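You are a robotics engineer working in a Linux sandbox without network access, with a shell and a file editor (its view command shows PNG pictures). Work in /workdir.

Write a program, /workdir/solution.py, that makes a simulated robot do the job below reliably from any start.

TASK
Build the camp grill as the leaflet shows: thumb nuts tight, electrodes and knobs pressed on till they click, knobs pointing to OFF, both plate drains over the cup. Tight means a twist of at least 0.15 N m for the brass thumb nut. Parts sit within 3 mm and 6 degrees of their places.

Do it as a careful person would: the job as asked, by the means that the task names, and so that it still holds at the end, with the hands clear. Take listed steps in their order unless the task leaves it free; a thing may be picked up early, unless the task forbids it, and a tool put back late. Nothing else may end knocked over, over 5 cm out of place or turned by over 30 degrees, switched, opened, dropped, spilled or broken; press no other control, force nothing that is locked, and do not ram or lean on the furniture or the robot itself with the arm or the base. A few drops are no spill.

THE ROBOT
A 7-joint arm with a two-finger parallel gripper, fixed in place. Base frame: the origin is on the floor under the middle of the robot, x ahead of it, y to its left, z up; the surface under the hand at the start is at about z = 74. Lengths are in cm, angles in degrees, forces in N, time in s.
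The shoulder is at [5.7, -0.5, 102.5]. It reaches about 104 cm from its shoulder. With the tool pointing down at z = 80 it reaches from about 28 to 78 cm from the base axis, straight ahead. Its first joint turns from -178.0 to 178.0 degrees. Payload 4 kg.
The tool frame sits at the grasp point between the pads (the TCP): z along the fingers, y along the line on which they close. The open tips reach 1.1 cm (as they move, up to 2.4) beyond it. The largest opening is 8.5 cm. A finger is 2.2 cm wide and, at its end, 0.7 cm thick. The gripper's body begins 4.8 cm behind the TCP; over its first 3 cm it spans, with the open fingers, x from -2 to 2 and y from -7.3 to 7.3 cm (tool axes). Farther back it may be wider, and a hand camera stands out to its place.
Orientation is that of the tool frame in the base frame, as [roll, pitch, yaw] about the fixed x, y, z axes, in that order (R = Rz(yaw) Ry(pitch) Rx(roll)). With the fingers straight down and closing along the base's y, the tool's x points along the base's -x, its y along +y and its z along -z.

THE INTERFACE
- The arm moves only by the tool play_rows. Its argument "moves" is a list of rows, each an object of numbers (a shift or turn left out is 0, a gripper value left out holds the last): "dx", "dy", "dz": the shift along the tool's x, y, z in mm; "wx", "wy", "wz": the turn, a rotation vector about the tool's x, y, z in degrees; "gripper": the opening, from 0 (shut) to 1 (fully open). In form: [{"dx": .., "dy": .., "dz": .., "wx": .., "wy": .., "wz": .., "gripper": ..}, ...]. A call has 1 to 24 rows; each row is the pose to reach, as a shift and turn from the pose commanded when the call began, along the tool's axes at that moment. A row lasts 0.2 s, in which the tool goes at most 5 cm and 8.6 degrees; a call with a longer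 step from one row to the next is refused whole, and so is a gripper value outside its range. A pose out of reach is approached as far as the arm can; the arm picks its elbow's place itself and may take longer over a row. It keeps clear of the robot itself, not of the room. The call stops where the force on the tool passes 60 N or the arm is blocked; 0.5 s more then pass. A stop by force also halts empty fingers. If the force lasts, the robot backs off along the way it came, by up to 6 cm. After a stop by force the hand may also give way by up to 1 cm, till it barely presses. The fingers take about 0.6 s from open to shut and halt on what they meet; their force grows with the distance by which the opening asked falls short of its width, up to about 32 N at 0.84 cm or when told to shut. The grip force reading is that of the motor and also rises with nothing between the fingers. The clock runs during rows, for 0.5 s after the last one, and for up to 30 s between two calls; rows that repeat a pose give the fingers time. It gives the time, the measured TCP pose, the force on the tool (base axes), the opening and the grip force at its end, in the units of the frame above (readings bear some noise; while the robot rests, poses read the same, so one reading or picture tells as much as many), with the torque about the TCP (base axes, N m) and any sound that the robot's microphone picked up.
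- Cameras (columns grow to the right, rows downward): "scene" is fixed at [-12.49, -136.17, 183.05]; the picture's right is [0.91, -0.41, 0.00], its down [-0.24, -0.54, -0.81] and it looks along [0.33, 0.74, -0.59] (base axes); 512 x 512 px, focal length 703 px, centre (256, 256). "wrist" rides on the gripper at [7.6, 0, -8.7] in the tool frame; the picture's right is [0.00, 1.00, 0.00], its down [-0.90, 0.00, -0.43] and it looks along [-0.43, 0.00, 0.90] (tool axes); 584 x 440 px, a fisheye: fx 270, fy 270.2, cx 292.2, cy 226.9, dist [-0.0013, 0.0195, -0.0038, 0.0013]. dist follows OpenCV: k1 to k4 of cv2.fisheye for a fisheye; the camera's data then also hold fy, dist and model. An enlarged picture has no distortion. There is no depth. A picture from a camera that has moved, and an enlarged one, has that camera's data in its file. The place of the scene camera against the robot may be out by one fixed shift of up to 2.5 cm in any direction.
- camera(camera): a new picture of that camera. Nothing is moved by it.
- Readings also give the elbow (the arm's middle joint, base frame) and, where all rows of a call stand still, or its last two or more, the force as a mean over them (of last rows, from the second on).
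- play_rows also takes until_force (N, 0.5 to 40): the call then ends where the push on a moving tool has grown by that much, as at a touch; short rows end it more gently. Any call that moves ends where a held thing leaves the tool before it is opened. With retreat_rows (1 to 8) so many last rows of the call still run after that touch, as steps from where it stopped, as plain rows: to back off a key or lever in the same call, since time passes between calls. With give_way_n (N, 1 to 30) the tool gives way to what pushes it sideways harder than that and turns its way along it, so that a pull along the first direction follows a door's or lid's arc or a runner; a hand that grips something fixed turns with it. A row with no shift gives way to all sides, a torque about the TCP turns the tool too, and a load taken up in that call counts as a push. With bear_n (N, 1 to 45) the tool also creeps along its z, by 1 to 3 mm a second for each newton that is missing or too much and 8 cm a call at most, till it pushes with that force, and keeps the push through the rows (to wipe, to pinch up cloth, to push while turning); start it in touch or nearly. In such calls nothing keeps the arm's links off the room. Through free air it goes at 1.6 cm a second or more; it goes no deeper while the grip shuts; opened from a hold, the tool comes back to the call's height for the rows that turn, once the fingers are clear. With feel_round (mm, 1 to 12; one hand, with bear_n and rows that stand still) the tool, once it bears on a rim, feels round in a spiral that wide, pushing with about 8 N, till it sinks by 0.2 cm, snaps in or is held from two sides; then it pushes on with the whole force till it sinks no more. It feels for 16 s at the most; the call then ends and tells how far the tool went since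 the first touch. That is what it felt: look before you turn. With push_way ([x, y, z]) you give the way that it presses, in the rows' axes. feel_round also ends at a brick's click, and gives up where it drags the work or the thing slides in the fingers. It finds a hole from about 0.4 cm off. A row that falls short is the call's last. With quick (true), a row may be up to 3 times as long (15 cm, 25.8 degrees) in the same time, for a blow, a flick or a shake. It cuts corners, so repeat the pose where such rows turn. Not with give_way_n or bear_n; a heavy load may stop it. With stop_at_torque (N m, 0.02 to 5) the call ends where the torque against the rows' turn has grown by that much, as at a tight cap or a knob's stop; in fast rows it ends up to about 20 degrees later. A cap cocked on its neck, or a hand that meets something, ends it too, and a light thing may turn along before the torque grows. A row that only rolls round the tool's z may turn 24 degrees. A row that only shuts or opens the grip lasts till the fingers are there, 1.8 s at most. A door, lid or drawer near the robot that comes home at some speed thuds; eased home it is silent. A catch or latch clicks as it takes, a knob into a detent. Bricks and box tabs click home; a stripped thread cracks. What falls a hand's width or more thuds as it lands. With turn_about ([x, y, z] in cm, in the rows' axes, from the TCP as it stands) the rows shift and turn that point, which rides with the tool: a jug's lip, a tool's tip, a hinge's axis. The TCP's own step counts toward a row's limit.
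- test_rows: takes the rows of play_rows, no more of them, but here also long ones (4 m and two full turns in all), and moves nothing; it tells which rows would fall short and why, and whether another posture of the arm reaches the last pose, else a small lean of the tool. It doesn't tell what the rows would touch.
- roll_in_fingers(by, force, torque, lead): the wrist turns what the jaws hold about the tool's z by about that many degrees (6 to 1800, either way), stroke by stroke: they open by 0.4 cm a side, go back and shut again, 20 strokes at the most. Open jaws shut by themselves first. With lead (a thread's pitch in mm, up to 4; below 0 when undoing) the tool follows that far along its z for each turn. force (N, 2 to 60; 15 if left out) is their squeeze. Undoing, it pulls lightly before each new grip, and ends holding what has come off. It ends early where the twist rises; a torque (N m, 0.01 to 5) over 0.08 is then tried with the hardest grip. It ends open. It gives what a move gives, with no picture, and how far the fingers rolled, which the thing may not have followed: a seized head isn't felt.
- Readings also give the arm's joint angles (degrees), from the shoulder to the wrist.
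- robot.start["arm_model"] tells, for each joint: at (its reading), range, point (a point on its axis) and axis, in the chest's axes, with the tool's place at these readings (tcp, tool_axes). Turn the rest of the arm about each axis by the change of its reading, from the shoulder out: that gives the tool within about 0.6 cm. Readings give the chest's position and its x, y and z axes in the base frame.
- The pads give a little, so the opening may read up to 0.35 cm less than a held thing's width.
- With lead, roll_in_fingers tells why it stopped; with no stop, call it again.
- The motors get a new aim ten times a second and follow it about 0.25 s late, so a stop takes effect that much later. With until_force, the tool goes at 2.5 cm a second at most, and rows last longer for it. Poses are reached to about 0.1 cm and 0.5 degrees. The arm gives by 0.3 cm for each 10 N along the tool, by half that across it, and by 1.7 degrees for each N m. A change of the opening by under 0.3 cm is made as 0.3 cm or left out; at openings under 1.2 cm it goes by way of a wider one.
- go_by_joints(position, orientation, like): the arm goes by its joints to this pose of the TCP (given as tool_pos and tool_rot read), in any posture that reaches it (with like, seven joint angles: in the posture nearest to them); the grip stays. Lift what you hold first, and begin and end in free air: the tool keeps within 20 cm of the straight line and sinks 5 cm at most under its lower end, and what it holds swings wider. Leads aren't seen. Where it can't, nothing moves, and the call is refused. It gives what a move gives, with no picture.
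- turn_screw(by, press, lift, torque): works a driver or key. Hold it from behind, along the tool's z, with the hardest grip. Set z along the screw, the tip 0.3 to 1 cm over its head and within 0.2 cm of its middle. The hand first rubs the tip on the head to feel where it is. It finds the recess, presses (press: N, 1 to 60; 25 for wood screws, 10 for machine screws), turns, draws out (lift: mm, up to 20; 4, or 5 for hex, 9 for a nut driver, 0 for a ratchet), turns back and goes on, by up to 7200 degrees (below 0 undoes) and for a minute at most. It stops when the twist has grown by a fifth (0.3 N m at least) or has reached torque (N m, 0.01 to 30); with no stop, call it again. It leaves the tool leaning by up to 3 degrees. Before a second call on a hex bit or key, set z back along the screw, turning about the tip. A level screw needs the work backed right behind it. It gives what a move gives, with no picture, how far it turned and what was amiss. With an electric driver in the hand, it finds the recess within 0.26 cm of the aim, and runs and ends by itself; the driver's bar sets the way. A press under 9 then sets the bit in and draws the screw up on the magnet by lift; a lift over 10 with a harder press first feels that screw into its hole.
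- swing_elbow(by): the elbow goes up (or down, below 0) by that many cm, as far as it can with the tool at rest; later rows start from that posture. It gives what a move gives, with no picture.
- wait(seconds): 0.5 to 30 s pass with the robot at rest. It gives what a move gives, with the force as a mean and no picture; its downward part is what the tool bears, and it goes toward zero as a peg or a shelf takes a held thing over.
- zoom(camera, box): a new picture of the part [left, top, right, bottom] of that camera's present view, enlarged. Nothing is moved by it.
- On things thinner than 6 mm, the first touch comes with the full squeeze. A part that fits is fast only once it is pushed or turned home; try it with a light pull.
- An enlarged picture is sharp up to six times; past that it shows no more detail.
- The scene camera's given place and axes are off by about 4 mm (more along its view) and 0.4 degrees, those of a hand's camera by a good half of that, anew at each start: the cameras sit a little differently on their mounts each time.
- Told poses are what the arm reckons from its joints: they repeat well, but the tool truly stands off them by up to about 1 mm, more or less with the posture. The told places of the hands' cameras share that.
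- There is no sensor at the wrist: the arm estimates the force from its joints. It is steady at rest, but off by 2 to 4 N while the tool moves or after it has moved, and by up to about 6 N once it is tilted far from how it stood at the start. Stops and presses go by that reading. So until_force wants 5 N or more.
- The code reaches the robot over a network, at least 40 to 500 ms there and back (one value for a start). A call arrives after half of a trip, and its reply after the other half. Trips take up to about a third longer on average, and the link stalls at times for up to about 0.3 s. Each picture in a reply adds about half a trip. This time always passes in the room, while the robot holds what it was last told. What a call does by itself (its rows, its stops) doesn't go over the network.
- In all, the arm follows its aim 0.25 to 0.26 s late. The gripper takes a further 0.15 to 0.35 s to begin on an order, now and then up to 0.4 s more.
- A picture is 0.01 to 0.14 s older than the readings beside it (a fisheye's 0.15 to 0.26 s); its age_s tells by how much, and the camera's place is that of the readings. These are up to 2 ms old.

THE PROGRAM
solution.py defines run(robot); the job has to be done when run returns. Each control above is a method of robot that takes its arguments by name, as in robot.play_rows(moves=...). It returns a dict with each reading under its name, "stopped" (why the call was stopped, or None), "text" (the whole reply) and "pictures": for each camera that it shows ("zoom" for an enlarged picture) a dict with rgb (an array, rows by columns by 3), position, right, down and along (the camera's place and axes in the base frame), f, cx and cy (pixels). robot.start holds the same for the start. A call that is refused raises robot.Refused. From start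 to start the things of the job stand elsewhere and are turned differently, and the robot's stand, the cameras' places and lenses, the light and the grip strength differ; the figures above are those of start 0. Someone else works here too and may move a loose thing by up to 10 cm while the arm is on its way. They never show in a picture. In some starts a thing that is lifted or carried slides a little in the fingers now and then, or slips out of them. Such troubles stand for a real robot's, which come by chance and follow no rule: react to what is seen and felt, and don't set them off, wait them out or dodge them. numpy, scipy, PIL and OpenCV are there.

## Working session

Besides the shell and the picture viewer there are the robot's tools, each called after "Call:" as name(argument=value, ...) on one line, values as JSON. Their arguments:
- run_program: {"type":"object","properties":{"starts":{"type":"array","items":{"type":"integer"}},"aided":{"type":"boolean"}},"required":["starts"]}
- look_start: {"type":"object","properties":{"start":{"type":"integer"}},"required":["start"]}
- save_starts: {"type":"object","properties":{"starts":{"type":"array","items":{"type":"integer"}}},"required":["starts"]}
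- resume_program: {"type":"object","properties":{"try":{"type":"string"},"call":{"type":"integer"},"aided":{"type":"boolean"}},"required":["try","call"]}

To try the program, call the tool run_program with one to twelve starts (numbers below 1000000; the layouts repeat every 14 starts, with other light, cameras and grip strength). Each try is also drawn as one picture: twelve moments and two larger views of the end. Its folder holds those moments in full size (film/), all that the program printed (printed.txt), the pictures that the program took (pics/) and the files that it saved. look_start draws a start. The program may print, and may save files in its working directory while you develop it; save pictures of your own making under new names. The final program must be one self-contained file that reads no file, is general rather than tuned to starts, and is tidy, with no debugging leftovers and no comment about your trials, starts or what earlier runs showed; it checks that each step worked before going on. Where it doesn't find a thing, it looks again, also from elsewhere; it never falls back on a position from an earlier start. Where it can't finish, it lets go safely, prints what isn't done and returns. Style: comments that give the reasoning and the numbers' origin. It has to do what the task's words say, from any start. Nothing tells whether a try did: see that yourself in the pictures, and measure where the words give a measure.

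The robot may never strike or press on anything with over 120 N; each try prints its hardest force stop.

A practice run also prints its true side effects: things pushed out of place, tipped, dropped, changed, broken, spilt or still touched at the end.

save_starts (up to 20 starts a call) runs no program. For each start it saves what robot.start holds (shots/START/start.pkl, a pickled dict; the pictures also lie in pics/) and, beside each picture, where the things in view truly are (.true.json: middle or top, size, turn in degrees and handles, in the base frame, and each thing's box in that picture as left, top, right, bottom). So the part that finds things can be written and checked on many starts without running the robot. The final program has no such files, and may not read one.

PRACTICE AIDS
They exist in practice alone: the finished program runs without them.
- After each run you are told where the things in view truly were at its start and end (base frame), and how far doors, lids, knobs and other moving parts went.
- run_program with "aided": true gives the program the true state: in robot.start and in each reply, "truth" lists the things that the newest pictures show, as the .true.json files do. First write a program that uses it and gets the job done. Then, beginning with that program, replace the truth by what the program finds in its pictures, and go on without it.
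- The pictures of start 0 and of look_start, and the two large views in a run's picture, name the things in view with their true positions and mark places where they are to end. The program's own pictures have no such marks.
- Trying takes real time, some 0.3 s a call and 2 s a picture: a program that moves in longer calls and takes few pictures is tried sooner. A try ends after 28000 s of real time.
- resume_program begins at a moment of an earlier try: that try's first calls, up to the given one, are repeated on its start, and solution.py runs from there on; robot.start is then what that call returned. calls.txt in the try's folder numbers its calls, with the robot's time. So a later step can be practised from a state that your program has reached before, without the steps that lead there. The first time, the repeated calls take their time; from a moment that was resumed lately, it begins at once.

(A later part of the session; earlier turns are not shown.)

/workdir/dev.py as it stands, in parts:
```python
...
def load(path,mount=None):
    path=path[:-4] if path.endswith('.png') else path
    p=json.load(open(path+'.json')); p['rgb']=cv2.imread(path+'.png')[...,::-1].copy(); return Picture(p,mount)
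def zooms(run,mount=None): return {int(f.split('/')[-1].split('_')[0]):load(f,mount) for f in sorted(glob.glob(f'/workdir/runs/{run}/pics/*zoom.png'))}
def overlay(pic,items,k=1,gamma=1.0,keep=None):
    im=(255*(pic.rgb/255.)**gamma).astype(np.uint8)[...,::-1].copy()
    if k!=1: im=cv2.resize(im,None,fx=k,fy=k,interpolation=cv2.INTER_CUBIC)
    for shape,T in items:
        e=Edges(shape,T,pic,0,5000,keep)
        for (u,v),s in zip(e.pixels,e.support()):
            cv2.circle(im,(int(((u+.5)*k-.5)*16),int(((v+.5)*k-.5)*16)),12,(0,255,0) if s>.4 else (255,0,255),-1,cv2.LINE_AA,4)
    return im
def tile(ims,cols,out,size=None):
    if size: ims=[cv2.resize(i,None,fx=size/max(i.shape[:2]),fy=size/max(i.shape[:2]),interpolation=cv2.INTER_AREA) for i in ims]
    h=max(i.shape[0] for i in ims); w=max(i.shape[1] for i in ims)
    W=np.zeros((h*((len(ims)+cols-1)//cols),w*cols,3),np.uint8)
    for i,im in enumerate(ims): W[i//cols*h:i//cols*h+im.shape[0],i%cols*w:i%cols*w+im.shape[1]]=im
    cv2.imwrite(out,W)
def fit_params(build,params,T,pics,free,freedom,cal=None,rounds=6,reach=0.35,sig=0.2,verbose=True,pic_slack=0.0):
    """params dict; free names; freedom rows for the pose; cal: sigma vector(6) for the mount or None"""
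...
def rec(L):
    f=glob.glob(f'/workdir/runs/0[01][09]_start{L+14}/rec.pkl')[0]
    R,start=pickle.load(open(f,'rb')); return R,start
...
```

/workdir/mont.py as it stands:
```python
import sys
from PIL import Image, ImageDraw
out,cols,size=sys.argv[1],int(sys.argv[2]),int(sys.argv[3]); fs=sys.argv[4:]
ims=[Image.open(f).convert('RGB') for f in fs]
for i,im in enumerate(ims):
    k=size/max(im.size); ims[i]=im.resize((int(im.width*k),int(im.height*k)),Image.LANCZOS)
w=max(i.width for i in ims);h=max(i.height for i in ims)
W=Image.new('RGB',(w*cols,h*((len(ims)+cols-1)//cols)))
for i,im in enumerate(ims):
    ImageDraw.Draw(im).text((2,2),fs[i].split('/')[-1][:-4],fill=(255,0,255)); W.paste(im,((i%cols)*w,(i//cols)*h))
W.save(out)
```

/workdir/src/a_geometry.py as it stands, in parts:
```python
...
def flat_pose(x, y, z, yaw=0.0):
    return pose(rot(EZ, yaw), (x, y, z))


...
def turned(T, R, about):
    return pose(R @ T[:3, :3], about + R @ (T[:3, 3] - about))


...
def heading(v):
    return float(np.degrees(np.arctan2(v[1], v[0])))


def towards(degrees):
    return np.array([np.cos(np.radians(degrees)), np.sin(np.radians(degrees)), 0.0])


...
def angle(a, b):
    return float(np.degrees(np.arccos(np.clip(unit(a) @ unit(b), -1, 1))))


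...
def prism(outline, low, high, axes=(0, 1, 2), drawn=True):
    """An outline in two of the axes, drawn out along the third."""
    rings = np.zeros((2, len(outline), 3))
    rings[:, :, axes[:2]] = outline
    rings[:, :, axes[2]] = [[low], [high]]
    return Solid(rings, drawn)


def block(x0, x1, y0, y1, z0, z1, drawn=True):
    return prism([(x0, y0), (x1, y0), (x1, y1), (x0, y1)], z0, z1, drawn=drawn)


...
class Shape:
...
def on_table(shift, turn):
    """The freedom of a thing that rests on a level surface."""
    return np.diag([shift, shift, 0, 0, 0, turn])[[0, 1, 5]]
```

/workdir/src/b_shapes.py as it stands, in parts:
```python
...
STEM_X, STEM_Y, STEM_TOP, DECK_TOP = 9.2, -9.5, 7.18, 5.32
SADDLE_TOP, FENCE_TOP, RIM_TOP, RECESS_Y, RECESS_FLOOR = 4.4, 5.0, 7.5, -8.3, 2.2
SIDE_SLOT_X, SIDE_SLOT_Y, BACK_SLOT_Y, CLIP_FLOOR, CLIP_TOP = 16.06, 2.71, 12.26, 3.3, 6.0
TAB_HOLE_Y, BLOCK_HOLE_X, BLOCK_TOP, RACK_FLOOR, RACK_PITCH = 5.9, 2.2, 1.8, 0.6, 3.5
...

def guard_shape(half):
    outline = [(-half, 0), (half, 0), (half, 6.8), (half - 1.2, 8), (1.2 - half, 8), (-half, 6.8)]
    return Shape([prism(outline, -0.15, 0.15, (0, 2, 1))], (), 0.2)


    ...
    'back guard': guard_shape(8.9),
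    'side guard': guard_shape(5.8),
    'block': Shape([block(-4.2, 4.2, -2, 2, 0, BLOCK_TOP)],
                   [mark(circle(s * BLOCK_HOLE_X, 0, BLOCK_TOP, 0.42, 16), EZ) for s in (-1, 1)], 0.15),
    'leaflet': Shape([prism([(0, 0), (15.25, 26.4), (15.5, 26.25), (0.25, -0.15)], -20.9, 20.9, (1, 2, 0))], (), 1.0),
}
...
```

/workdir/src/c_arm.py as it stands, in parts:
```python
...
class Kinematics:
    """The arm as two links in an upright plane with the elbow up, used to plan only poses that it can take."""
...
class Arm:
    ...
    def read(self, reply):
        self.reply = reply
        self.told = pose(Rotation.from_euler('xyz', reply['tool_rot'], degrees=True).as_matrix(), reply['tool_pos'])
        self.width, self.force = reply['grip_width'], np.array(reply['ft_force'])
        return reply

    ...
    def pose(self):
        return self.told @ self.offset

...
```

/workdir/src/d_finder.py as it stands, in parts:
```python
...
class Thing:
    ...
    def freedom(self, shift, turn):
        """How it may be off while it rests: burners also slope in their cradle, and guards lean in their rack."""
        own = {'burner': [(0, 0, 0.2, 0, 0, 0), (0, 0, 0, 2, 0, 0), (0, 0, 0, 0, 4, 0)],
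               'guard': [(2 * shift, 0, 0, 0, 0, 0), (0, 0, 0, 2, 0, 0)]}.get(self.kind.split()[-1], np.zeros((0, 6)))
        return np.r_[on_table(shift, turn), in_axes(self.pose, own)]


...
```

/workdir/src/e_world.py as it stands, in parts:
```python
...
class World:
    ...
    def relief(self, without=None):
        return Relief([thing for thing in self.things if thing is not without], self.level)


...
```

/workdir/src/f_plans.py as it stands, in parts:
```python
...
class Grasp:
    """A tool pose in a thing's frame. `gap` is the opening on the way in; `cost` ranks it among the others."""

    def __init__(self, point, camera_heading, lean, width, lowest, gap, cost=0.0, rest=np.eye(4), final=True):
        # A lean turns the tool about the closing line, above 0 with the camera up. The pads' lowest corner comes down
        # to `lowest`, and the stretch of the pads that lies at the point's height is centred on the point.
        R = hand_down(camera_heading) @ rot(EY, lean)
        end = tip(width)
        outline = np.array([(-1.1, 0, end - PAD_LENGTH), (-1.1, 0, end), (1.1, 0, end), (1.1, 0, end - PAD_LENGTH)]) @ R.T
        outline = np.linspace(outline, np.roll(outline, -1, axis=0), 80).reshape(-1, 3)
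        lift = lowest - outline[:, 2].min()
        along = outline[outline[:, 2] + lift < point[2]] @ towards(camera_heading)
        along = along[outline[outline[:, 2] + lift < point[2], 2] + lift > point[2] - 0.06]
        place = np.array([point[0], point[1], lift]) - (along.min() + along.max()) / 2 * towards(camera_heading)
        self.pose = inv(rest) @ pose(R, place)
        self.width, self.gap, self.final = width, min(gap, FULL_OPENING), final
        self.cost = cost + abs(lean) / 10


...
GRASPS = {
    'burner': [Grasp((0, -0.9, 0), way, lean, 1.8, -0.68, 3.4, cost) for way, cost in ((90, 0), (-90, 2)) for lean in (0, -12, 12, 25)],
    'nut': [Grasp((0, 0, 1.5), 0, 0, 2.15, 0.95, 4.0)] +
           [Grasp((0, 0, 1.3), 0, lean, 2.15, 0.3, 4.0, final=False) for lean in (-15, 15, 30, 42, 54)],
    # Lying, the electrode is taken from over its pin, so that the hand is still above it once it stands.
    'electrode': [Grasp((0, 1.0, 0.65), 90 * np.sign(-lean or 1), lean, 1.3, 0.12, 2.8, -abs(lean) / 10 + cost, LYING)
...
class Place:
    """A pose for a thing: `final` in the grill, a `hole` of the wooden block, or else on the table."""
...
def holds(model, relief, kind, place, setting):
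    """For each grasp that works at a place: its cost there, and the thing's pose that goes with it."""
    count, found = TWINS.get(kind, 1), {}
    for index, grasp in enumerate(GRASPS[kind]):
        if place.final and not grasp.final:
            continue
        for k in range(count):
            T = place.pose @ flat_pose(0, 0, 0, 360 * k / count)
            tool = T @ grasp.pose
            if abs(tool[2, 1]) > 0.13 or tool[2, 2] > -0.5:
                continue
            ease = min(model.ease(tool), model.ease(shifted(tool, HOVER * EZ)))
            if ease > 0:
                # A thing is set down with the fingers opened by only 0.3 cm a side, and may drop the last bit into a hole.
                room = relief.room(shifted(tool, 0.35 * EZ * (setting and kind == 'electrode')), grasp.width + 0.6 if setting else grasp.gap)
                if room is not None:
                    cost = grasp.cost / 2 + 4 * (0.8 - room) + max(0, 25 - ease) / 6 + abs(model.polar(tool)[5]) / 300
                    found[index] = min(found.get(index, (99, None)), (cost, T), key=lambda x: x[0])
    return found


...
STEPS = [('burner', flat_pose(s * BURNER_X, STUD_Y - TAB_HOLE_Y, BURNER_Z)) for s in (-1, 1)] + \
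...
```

View /workdir/pics/m1.png

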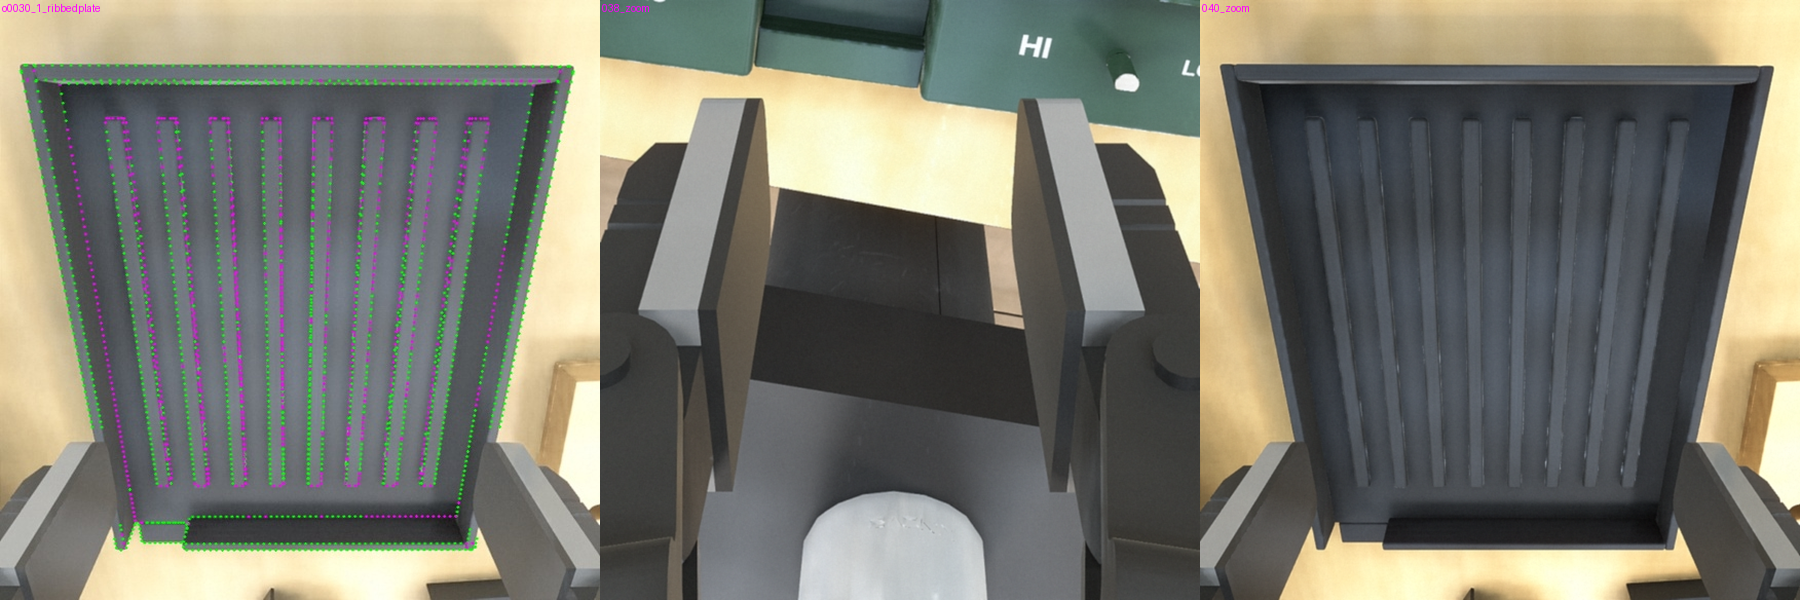

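```bash
cd /workdir; grep -l roll_in runs/01*/replies.txt runs/01*/printed.txt runs/01*/calls.txt 2>/dev/null; for r in 013 014 015; do echo == $r; grep -i -E "roll" runs/${r}_start2/printed.txt | cut -c1-420 | head -8; done; echo; grep -E "stroke|open|mate|short|width" runs/016_start2/printed.txt | sed -E 's/\([0-9. -]+\) \([0-9. -]+\) F/F/' | cut -c1-190 | head -50
```

```text
runs/013_start2/calls.txt
runs/014_start2/calls.txt
runs/015_start2/calls.txt
== 013
[80] roll (-0.16 -0.05 0.51) clock: 235.7
fingers rolled: 720.0
[82] roll (-0.11 -0.16 0.52) clock: 295.1
fingers rolled: 720.0
[84] roll (-0.13 -0.14 0.48) clock: 350.7
fingers rolled: 592.0
== 014
[79] roll 234.90 (55.16 17.36 82.10) (179.90 0.20 176.00) F (1.30 1.70 -0.20) T (-0.12 0.16 0.04) w 3.19 J (47 50 48 90 -41 59 -171) (mean force: [1.25, 1.67, -0.19] fingers rolled: 940.0 strokes: 6)
[80] roll 306.50 (55.15 17.37 82.11) (-179.90 1.10 176.10) F (1.20 1.10 -0.70) T (-0.03 0.15 0.07) w 3.19 J (47 49 48 91 -41 58 -171) (mean force: [1.26, 0.95, -0.65] fingers rolled: 900.0 strokes: 6)
== 015

[68] short 0.03 (0.08 0.01 0.03) (2.70 1.80 1.20)
[69] width 2.07 22.30 (2.70 1.70 1.70)
[76] mate (-0.06 -0.03 0.50) 171.70 F (1.50 1.40 1.50) T (-0.19 0.24 0.04) w 2.07 J (16 43 -6 87 6 51 10) (FSTOP7)
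[77] stroke 175.10 F (-3.10 -3.30 1.20) T (-0.21 0.11 0.14) w 2.07 J (52 55 62 90 -52 67 -80) ()
[79] stroke 184.50 F (-2.50 1.20 -1.60) T (-0.08 0.07 0.12) w 2.07 J (54 58 66 90 -56 70 -78) ()
[81] stroke 192.90 F (-1.00 -1.40 0.30) T (0.00 -0.06 0.08) w 2.07 J (53 56 63 90 -54 68 -79) ()
[83] stroke 201.30 F (-1.20 -2.10 0.50) T (-0.22 0.17 0.13) w 2.07 J (53 56 63 90 -54 68 -79) ()
[85] stroke 209.70 F (0.70 4.50 -0.90) T (-0.20 0.21 0.09) w 2.07 J (51 54 60 90 -51 65 -80) ()
[87] stroke 218.10 F (-1.30 3.30 0.80) T (-0.02 0.38 0.07) w 2.07 J (51 54 60 90 -51 65 -80) ()
[89] stroke 226.20 F (-0.50 0.30 0.40) T (-0.21 0.26 0.02) w 2.07 J (31 43 20 90 -18 50 -47) (stopped in row 12: the torque grew by the amount asked; the commanded pose is now the measured o
[90] open 227.60 F (0.60 0.90 0.10) T (-0.08 0.18 0.06) w 3.19 J (31 43 20 90 -18 50 -46) 
[99] short 0.06 (-0.00 0.01 0.06) (1.20 2.00 0.00)
[100] width 2.13 22.80 (1.00 2.20 0.20)
[107] mate (0.06 -0.02 0.75) 256.50 F (1.40 1.00 -0.90) T (-0.16 0.27 0.14) w 2.07 J (12 40 15 94 -12 46 -17) (FSTOP5)
[108] stroke 259.30 F (-1.50 -2.50 -0.60) T (-0.22 0.37 0.02) w 2.07 J (34 51 58 94 -48 63 -81) ()
[110] stroke 267.80 F (-4.60 2.10 -0.40) T (-0.16 0.08 0.12) w 2.07 J (38 55 65 94 -54 68 -77) ()
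[112] stroke 276.40 F (-2.90 3.30 0.40) T (-0.17 0.28 0.09) w 2.07 J (38 55 65 94 -54 67 -77) ()
[114] stroke 284.80 F (-4.00 1.30 -1.30) T (-0.08 0.29 0.07) w 2.07 J (38 55 65 94 -54 67 -77) ()
[116] stroke 293.00 F (-2.50 1.50 0.10) T (-0.14 0.29 0.07) w 2.07 J (37 54 63 94 -52 66 -78) ()
[118] stroke 301.90 F (-3.50 1.90 -0.10) T (-0.15 0.20 0.06) w 2.07 J (39 57 68 94 -56 69 -75) ()
[120] stroke 310.60 F (-5.40 3.20 -0.90) T (-0.20 0.17 -0.02) w 2.07 J (37 55 64 94 -54 67 -77) ()
[122] stroke 319.10 F (-2.60 4.10 0.10) T (-0.27 0.13 0.01) w 2.07 J (37 55 64 94 -54 67 -78) ()
[124] stroke 327.50 F (-3.90 1.60 0.10) T (-0.07 0.13 0.07) w 2.07 J (36 54 61 94 -51 65 -79) ()
[126] stroke 334.70 F (1.10 2.30 -0.90) T (-0.45 0.30 -0.01) w 2.07 J (2 40 0 93 0 47 21) (stopped in row 8: the torque grew by the amount asked; the commanded pose is now the measured one)
[127] open 336.90 F (1.60 3.20 -0.90) T (-0.53 0.22 0.00) w 3.19 J (2 40 -1 93 0 47 21) 
[136] short -0.05 (0.07 -0.02 -0.05) (1.40 1.70 1.80)
[137] width 1.29 22.60 (1.40 1.70 1.90)
[145] mate (0.07 0.03 0.22) 369.10 F (0.10 2.20 3.30) T (-0.11 0.03 -0.03) w 1.29 J (34 52 -10 90 40 71 28) (FSTOP8)
[162] short -0.06 (-0.02 0.05 -0.06) (0.90 1.50 1.20)
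[163] width 1.29 22.80 (0.80 1.60 1.20)
[173] mate (-0.02 -0.01 0.09) 431.20 F (0.40 -0.30 5.60) T (-0.64 -0.30 0.20) w 1.29 J (-30 81 -53 58 14 98 128) (FSTOP8)
[189] short 0.02 (-0.02 -0.01 0.02) (2.50 1.50 1.00)
[190] width 4.84 22.90 (2.80 1.60 0.70)
[197] mate (0.03 -0.03 0.03) 472.10 F (1.80 1.50 0.40) T (-0.30 0.10 0.07) w 4.84 J (12 39 -13 101 13 41 -29) (FSTOP6)
[206] short 0.00 (0.04 -0.02 0.00) (2.00 2.00 0.60)
[207] width 4.84 23.20 (2.00 2.50 0.10)
[215] mate (0.06 0.01 0.09) 503.50 F (0.30 3.00 1.10) T (-0.51 0.01 0.07) w 4.84 J (-7 37 -12 106 12 38 -9) (FSTOP5)
[224] short 0.03 (-0.01 -0.03 0.03) (-0.50 2.30 0.30)
[225] width 1.29 22.50 (-0.50 2.30 0.50)
[233] mate (-0.03 -0.04 0.39) 535.80 F (-0.40 2.20 0.50) T (-0.25 0.02 0.09) w 1.29 J (18 26 -15 118 10 37 -37) (FSTOP9)
[248] short 0.07 (0.01 0.00 0.07) (0.70 3.20 2.90)
[249] width 1.23 23.40 (0.80 3.20 3.30)
[256] mate (0.04 0.02 0.47) 575.50 F (0.90 2.80 -0.20) T (-0.43 0.16 0.07) w 1.23 J (-10 24 -13 123 10 35 -6) (FSTOP9)
[271] short -0.06 (-0.02 0.00 -0.06) (1.50 1.80 -0.60)
[272] width 5.60 22.70 (1.00 1.40 -1.00)
    self.travel(self.hover(self.tool_for(target), grasp.width, 4))
    self.arm.follow(path, 1.0 if self.held is None else 0.7, opening)
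    reply = self.play(poses + poses[-1:] * int(end == rows[-1]), opening)
```

```bash
cd /workdir; python mont.py pics/m1.png 3 600 runs/007_start2/pics/0{55,59,63,07,13,19}_zoom.png
```

```text
(no output)
```

View /workdir/pics/m1.png

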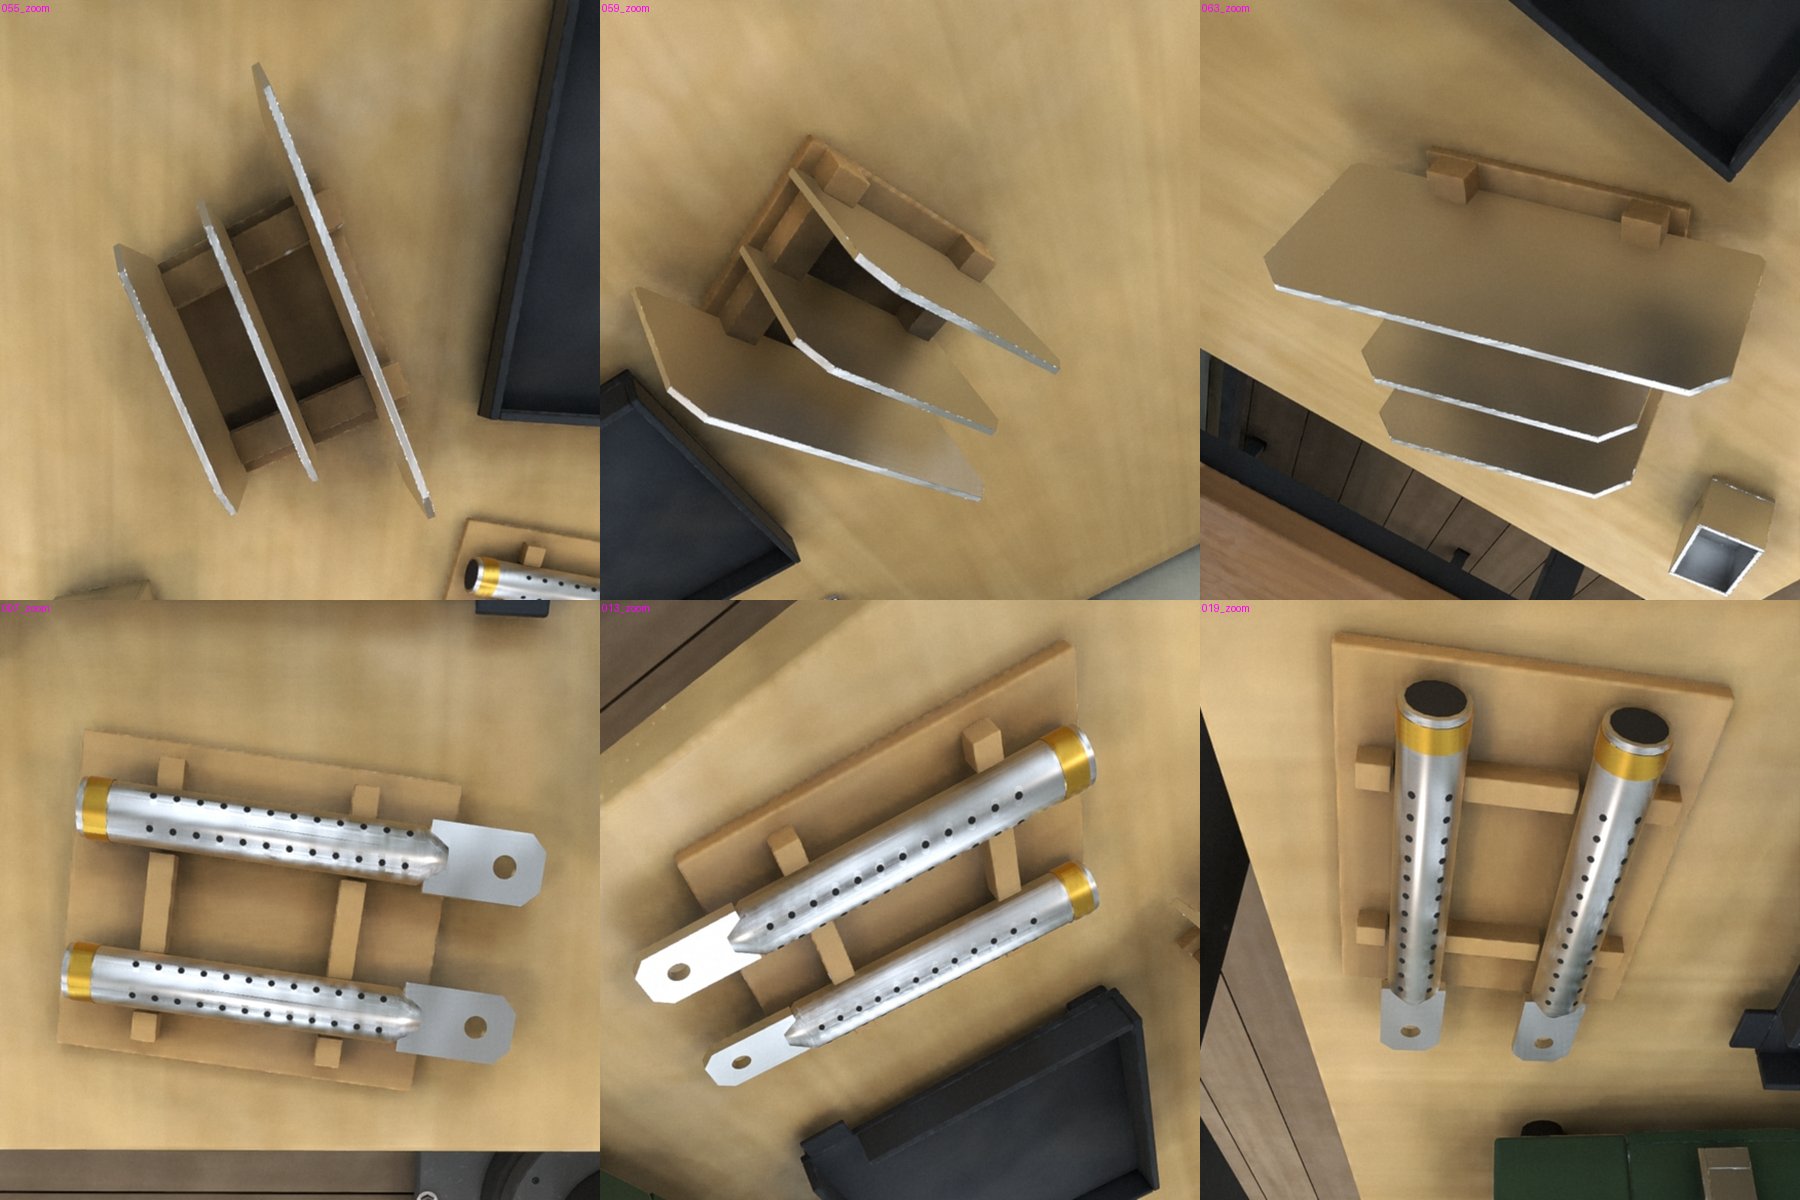

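```bash
cd /workdir; cat > t.py <<'E'
from dev import *
import dev
print(open('mparts.py').read()[:900])
E
python t.py
```

```text
from dev import *
_,_,mount=pickle.load(open('box_fit.pkl','rb'))
Z=zooms('007_start2',mount); N=sorted(Z); ZT=73.8
def G(p): return type('g',(),p)
def burner(p,c=None):
    g=G(p)
    S=[lathe([(g.r,g.y0),(g.r,g.y1),(g.r2,g.y2)],along_y=True),lathe([(g.rr,g.ra),(g.rr,g.rb)],along_y=True),
       prism([(-1.1,g.t0),(1.1,g.t0),(1.1,g.t1),(g.tx,7.1),(-g.tx,7.1),(-1.1,g.t1)],-g.th,g.th)]
    M=[mark(circle(0,g.hy,g.th,g.hr,16),EZ)]
    for i in range(12):
        for s in (-1,1):
            R=rot(EY,s*g.ha*30); M.append(mark(circle(0,g.h0+i*g.hd,g.r,0.1,6)@R.T,R@EZ))
    return Shape(S,M,0.15,c)
def plate(s):
  def f(p,c=None):
    g=G(p); W=g.W
    S=[block(-W,W,g.y0,g.y1,g.z0,g.z1),block(-W,-W+g.t,g.y0,g.y1,g.z1,g.H),block(W-g.t,W,g.y0,g.y1,g.z1,g.H),block(-W,W,g.y1-g.t,g.y1,g.z1,g.H),
       block(-s*W,s*g.gx,g.y0,g.y0+g.t,g.z1,g.H),block(s*g.l0,s*g.l1,g.ly,g.y0,g.lz0,g.lz1)]
    for a 
```

```bash
cd /workdir; cat > t.py <<'E'
from dev import *
_,_,mount=pickle.load(open('box_fit.pkl','rb'))
Z=zooms('007_start2',mount); P=[Z[k] for k in (55,59,63)]
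Wl,bare,level=pickle.load(open('world2.pkl','rb')); gs=[Thing(*x) for x in Wl if 'guard' in x[0]]
for g in gs:
    g.pose[2,3]=73.8+.6
    g.pose,s,_=fit(g.shape,g.pose,P,np.r_[g.freedom(.3,2),[(0,0,.1,0,0,0)]]); print(g.kind,g.pose[:3,3],heading(g.pose[:3,0]),angle(g.pose[:3,2],EZ),s)
for p in P: p.blockers=[(g.shape,g.pose,.02) for g in gs]
def rack(p,c=None):
    g=type('g',(),p)
    S=[block(-g.X,g.X,-g.Y,g.Y,0,g.b)]
    for s in(-1,1):
        for a,b in((-g.e,-3.5-g.s),(-3.5+g.s,-g.s),(g.s,3.5-g.s),(3.5+g.s,g.e)): S.append(block(s*g.x0,s*g.x1,a,b,g.b,g.h))
    return Shape(S,(),.15,c)
T=flat_pose(*gs[1].pose[:2,3],73.8,heading(gs[1].pose[:3,0]))
par=dict(X=4.7,Y=5.2,b=.6,e=4.8,s=.22,x0=2.7,x1=4.3,h=2.2)
T,s,_=fit(rack(par),T,P,on_table(.3,1)); print(s)
par,T,_=fit_params(rack,par,T,P,list(par),on_table(.2,1),reach=.5,rounds=8)
for g in gs: print((inv(T)@g.pose)[:3,3])
tile([overlay(p,[(rack(par),T)],1,.6) for p in P],3,'pics/m1.png')
E
python t.py
```

```text
back guard [50.744 51.054 74.391] 25.27668282100271 3.2926705906527767 0.7277498714801157
side guard [49.26  54.246 74.386] 25.29128434584396 3.2715014384241767 0.6563465794277784
side guard [47.737 57.424 74.388] 25.313225371895143 3.1443886694183765 0.6948256518863378
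0.26182576257983103
0 6.6 0.262 | 1 3.9 0.284 | 2 2.4 0.353 | 3 1.4 0.377 | 4 1.3 0.374 | 5 1.3 0.379 | 6 1.3 0.375 | 7 1.3 0.379 | 
X=5.107(0.016), Y=4.801(0.010), b=0.537(0.026), e=4.848(0.015), s=0.142(0.021), x0=2.782(0.013), x1=4.323(0.018), h=2.065(0.033)
pose [49.635 54.405 73.8  ] 25.15999958375614 [ 0.    0.   25.16] mount [-0.005 -0.097  0.262] [-0.225 -0.086  0.082]
[-0.421 -3.505  0.591]
[-0.407  0.015  0.586]
[-0.434  3.539  0.588]
```

View /workdir/pics/m1.png

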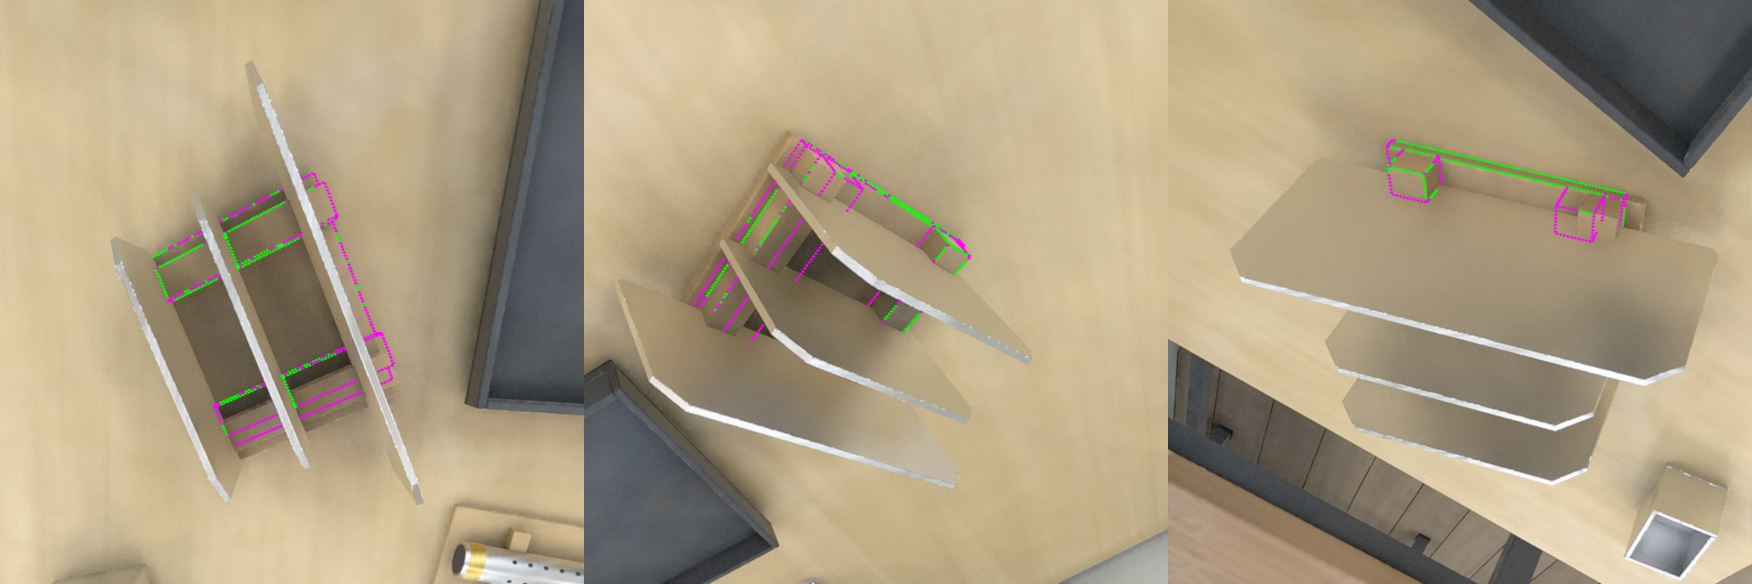

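```bash
cd /workdir; sed -i 's/par=dict(X=4.7,Y=5.2,b=.6,e=4.8,s=.22,x0=2.7,x1=4.3,h=2.2)/par=dict(X=5.5,Y=4.8,b=.6,e=4.8,s=.2,x0=3.2,x1=4.8,h=2.1)/; s/reach=.5,rounds=8/reach=.25,rounds=8/' t.py; python t.py | tail -7
```

```text
0.46407518714963436
0 3.3 0.464 | 1 2.0 0.49 | 2 1.3 0.495 | 3 1.3 0.497 | 4 1.3 0.498 | 5 1.3 0.498 | 6 1.3 0.498 | 7 1.3 0.499 | 
X=5.451(0.013), Y=4.805(0.009), b=0.611(0.023), e=4.837(0.014), s=0.134(0.022), x0=3.213(0.011), x1=4.791(0.012), h=2.040(0.023)
pose [49.247 54.213 73.8  ] 25.165496393618067 [ 0.     0.    25.165] mount [-0.005 -0.097  0.262] [-0.225 -0.086  0.082]
[ 0.011 -3.496  0.591]
[0.026 0.024 0.586]
[-0.002  3.548  0.588]
```

View /workdir/pics/m1.png

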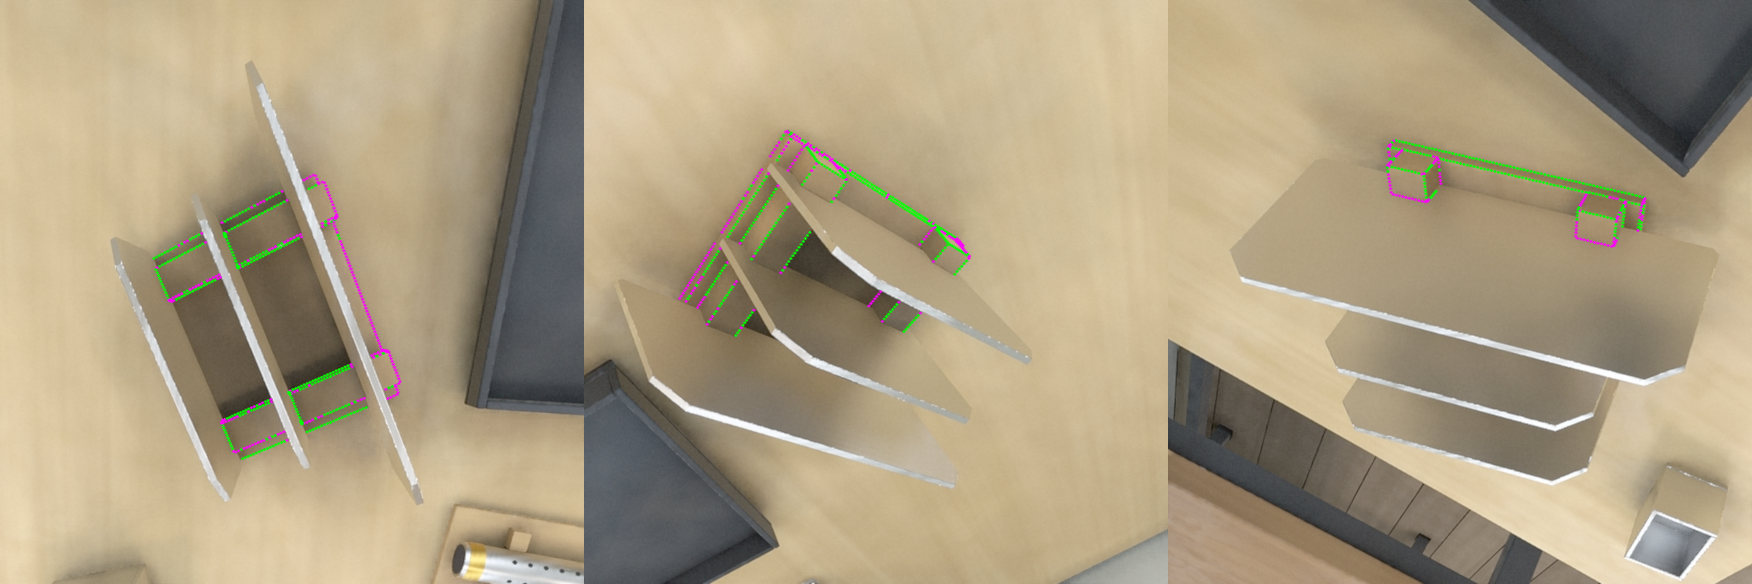

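```bash
cd /workdir
python - <<'E'
import re
p='/workdir/src/b_shapes.py'; s=open(p).read()
s=s.replace("SADDLE_TOP, FENCE_TOP, RIM_TOP, RECESS_Y, RECESS_FLOOR = 4.4, 5.0, 7.5, -8.3, 2.2","SADDLE_TOP, FENCE_TOP, RIM_TOP, RECESS_Y, RECESS_FLOOR = 4.4, 5.0, 7.5, -8.3, 4.0")
s=s.replace("16.06, 2.71, 12.26, 3.3, 6.0","16.06, 2.71, 12.26, 4.0, 6.0")
s=s.replace('''def guard_shape(half):
    outline = [(-half, 0), (half, 0), (half, 6.8), (half - 1.2, 8), (1.2 - half, 8), (-half, 6.8)]
    return Shape([prism(outline, -0.15, 0.15, (0, 2, 1))], (), 0.2)
''','''def guard_sheet(half, y=0.0, z=0.0):
    outline = np.array([(-half, 0), (half, 0), (half, 6.8), (half - 1.2, 8), (1.2 - half, 8), (-half, 6.8)])
    return prism(outline + (0, z), y - 0.15, y + 0.15, (0, 2, 1))


def guard_shape(half):
    """Seen edge on, only the short edges across the sheet tell where it ends, so they are given more weight."""
    sheet = guard_sheet(half)
    across = sheet.edges[np.abs(sheet.edges[:, 0, 1] - sheet.edges[:, 1, 1]) > 0.2]
    return Shape([sheet], [across] * 5, 0.2)


def rack_solids():
    spans = ((-4.82, -3.7), (-3.3, -0.2), (0.2, 3.3), (3.7, 4.82))
    return [block(-5.5, 5.5, -4.82, 4.82, 0, RACK_FLOOR)] + [block(s * 3.2, s * 4.8, a, b, RACK_FLOOR, 2.05) for s in (-1, 1) for a, b in spans]
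''')
s=s.replace("""    'side guard': guard_shape(5.8),
""","""    'side guard': guard_shape(5.8),
    'rack': Shape(rack_solids(), (), 0.15),
    'full rack': Shape(rack_solids() + [guard_sheet(half, i * RACK_PITCH, RACK_FLOOR) for i, half in ((-1, 8.9), (0, 5.8), (1, 5.8))], (), 0.25),
""")
open(p,'w').write(s)
p='/workdir/src/f_plans.py'; s=open(p).read()
s=s.replace("rest=np.eye(4), final=True):","rest=np.eye(4), final=True, roll=0.0):")
s=s.replace("self.pose = inv(rest) @ pose(R, place)","self.pose = inv(rest) @ turned(pose(R, place), rot(towards(camera_heading), roll), np.array(point))\n        self.slope = np.sin(np.radians(abs(roll)))")
s=s.replace("abs(tool[2, 1]) > 0.13 or","abs(tool[2, 1]) > grasp.slope + 0.13 or")
open(p,'w').write(s)
E
cat > t.py <<'E'
from dev import *
for L in (0,3,10,11,12,13):
    R,start=rec(L); K=Kinematics(start); Wl,bare,level=pickle.load(open(f'world{L}.pkl','rb'))
    W=World(level,None); W.bare=bare; W.things=[Thing(*x) for x in Wl]; B=W.all('box')[0].pose
    th=min(W.all('burner'),key=lambda t:np.linalg.norm(t.middle-K.column)); rel=W.relief(th)
    print('L',L,'in box frame',(inv(B)@th.pose)[:3,3],heading((inv(B)@th.pose)[:3,1]),'r',np.linalg.norm((th.middle-K.column)[:2]))
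    par=list(itertools.product((-3,-0.9,1.2),(90,-90),(-25,-12,0,12,25,35),(-10,-5,0,5,10),(-.6,-.35),(2.5,3.2)))
    GRASPS['burner']=[Grasp((0,y,0),way,lean,1.8,low,gap,roll=roll) for y,way,lean,roll,low,gap in par]
    here=holds(K,rel,'burner',Place(th.pose),False)
    there=[holds(K,rel,'burner',Place(B@T,True),True) for _,T in STEPS[:2]]
    ok=sorted((here[i][0]+min(t[i][0] for t in there if i in t),par[i],sum(i in t for t in there)) for i in here if any(i in t for t in there))
    print(len(here),len(ok)); 
    for o in ok[:6]: print('  ',round(o[0],1),o[1:])
    print('   roll0:',[(round(o[0],1),o[1]) for o in ok if o[1][3]==0][:4])
E
time python t.py
```

```text
L 0 in box frame [ -1.857 -16.583   0.75 ] 166.71417541014353 r 21.355340979983744
28 21
   6.1 ((-3, 90, -25, -5, -0.6, 2.5), 2)
   6.2 ((-3, 90, -25, -5, -0.35, 2.5), 2)
   6.2 ((-3, 90, -25, -5, -0.35, 3.2), 2)
   7.3 ((-3, 90, -25, 0, -0.35, 2.5), 2)
   7.5 ((-0.9, 90, 0, 5, -0.35, 2.5), 2)
   7.7 ((-0.9, 90, -25, -10, -0.35, 2.5), 2)
   roll0: [(np.float64(7.3), (-3, 90, -25, 0, -0.35, 2.5)), (np.float64(8.4), (-0.9, 90, -25, 0, -0.35, 2.5)), (np.float64(8.4), (-0.9, 90, -12, 0, -0.6, 2.5)), (np.float64(8.4), (-0.9, 90, -12, 0, -0.35, 2.5))]
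L 3 in box frame [ -0.846 -18.552   0.867] 168.3544061110755 r 31.44517576035273
257 181
   1.4 ((-0.9, 90, -12, 5, -0.6, 2.5), 2)
   1.4 ((-0.9, 90, -12, 5, -0.6, 3.2), 2)
   1.4 ((-0.9, 90, -12, 10, -0.35, 2.5), 2)
   1.4 ((-0.9, 90, -12, 5, -0.35, 2.5), 2)
   1.4 ((-0.9, 90, -12, 5, -0.35, 3.2), 2)
   1.6 ((-0.9, 90, 0, 10, -0.35, 2.5), 2)
   roll0: [(np.float64(1.6), (-0.9, 90, -12, 0, -0.6, 2.5)), (np.float64(1.6), (-0.9, 90, -12, 0, -0.6, 3.2)), (np.float64(1.7), (-0.9, 90, -12, 0, -0.35, 2.5)), (np.float64(1.7), (-0.9, 90, -12, 0, -0.35, 3.2))]
L 10 in box frame [-10.171 -16.709   0.595] -179.6971371892467 r 26.024492405322444
19 8
   6.6 ((-0.9, 90, -12, -5, -0.35, 2.5), 2)
   7.0 ((-3, 90, -12, -5, -0.35, 2.5), 2)
   8.2 ((-0.9, 90, -12, -5, -0.35, 3.2), 2)
   8.3 ((-0.9, 90, -25, -5, -0.35, 2.5), 2)
   8.6 ((-3, 90, -12, -5, -0.35, 3.2), 2)
   8.7 ((-3, 90, -25, -5, -0.35, 2.5), 2)
   roll0: []
L 11 in box frame [20.744  7.644  0.942] -86.59092720396539 r 31.49804675135314
115 78
   4.3 ((-0.9, 90, -25, -10, -0.6, 2.5), 2)
   4.3 ((-0.9, 90, -25, -10, -0.35, 2.5), 2)
   4.3 ((-0.9, 90, -25, -10, -0.35, 3.2), 2)
   4.4 ((-0.9, 90, -12, -10, -0.6, 2.5), 2)
   4.5 ((-0.9, 90, -12, -10, -0.35, 2.5), 2)
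   4.5 ((-0.9, 90, -12, -10, -0.35, 3.2), 2)
   roll0: [(np.float64(6.3), (-0.9, 90, -25, 0, -0.35, 2.5)), (np.float64(7.8), (-3, -90, -12, 0, -0.6, 2.5)), (np.float64(7.9), (-3, 90, 12, 0, -0.6, 2.5)), (np.float64(7.9), (1.2, 90, -25, 0, -0.35, 2.5))]
L 12 in box frame [ -5.253 -16.917   0.942] 172.7507709705846 r 34.02296188159024
147 111
   1.4 ((-0.9, 90, -12, -5, -0.6, 2.5), 2)
   1.4 ((-0.9, 90, -12, -5, -0.35, 2.5), 2)
   1.6 ((-0.9, 90, -12, -10, -0.6, 2.5), 2)
   1.6 ((-0.9, 90, -12, -10, -0.6, 3.2), 2)
   1.6 ((-0.9, 90, -12, -10, -0.35, 2.5), 2)
   1.6 ((-0.9, 90, -12, -10, -0.35, 3.2), 2)
   roll0: [(np.float64(2.0), (-3, 90, 0, 0, -0.35, 2.5)), (np.float64(2.8), (-3, -90, 0, 0, -0.35, 2.5)), (np.float64(3.1), (-0.9, 90, 0, 0, -0.35, 2.5)), (np.float64(3.1), (-0.9, 90, 0, 0, -0.6, 2.5))]
L 13 in box frame [  3.004 -16.771   0.921] -5.716015818226814 r 47.66538784118753
283 180
   0.4 ((-3, -90, 0, -5, -0.6, 2.5), 2)
   0.4 ((-3, -90, 0, -5, -0.35, 2.5), 2)
   0.4 ((-3, -90, 0, -5, -0.35, 3.2), 2)
   0.4 ((-3, -90, 0, -10, -0.35, 2.5), 2)
   0.4 ((-3, -90, 0, -10, -0.35, 3.2), 2)
   0.4 ((-0.9, -90, 0, -5, -0.6, 2.5), 2)
   roll0: [(np.float64(1.6), (-3, -90, 12, 0, -0.35, 2.5)), (np.float64(1.6), (-0.9, -90, 12, 0, -0.35, 2.5)), (np.float64(2.0), (-3, -90, 0, 0, -0.6, 2.5)), (np.float64(2.0), (-3, -90, 0, 0, -0.35, 2.5))]
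real	0m8.803s
user	0m8.852s
sys	0m0.116s
```

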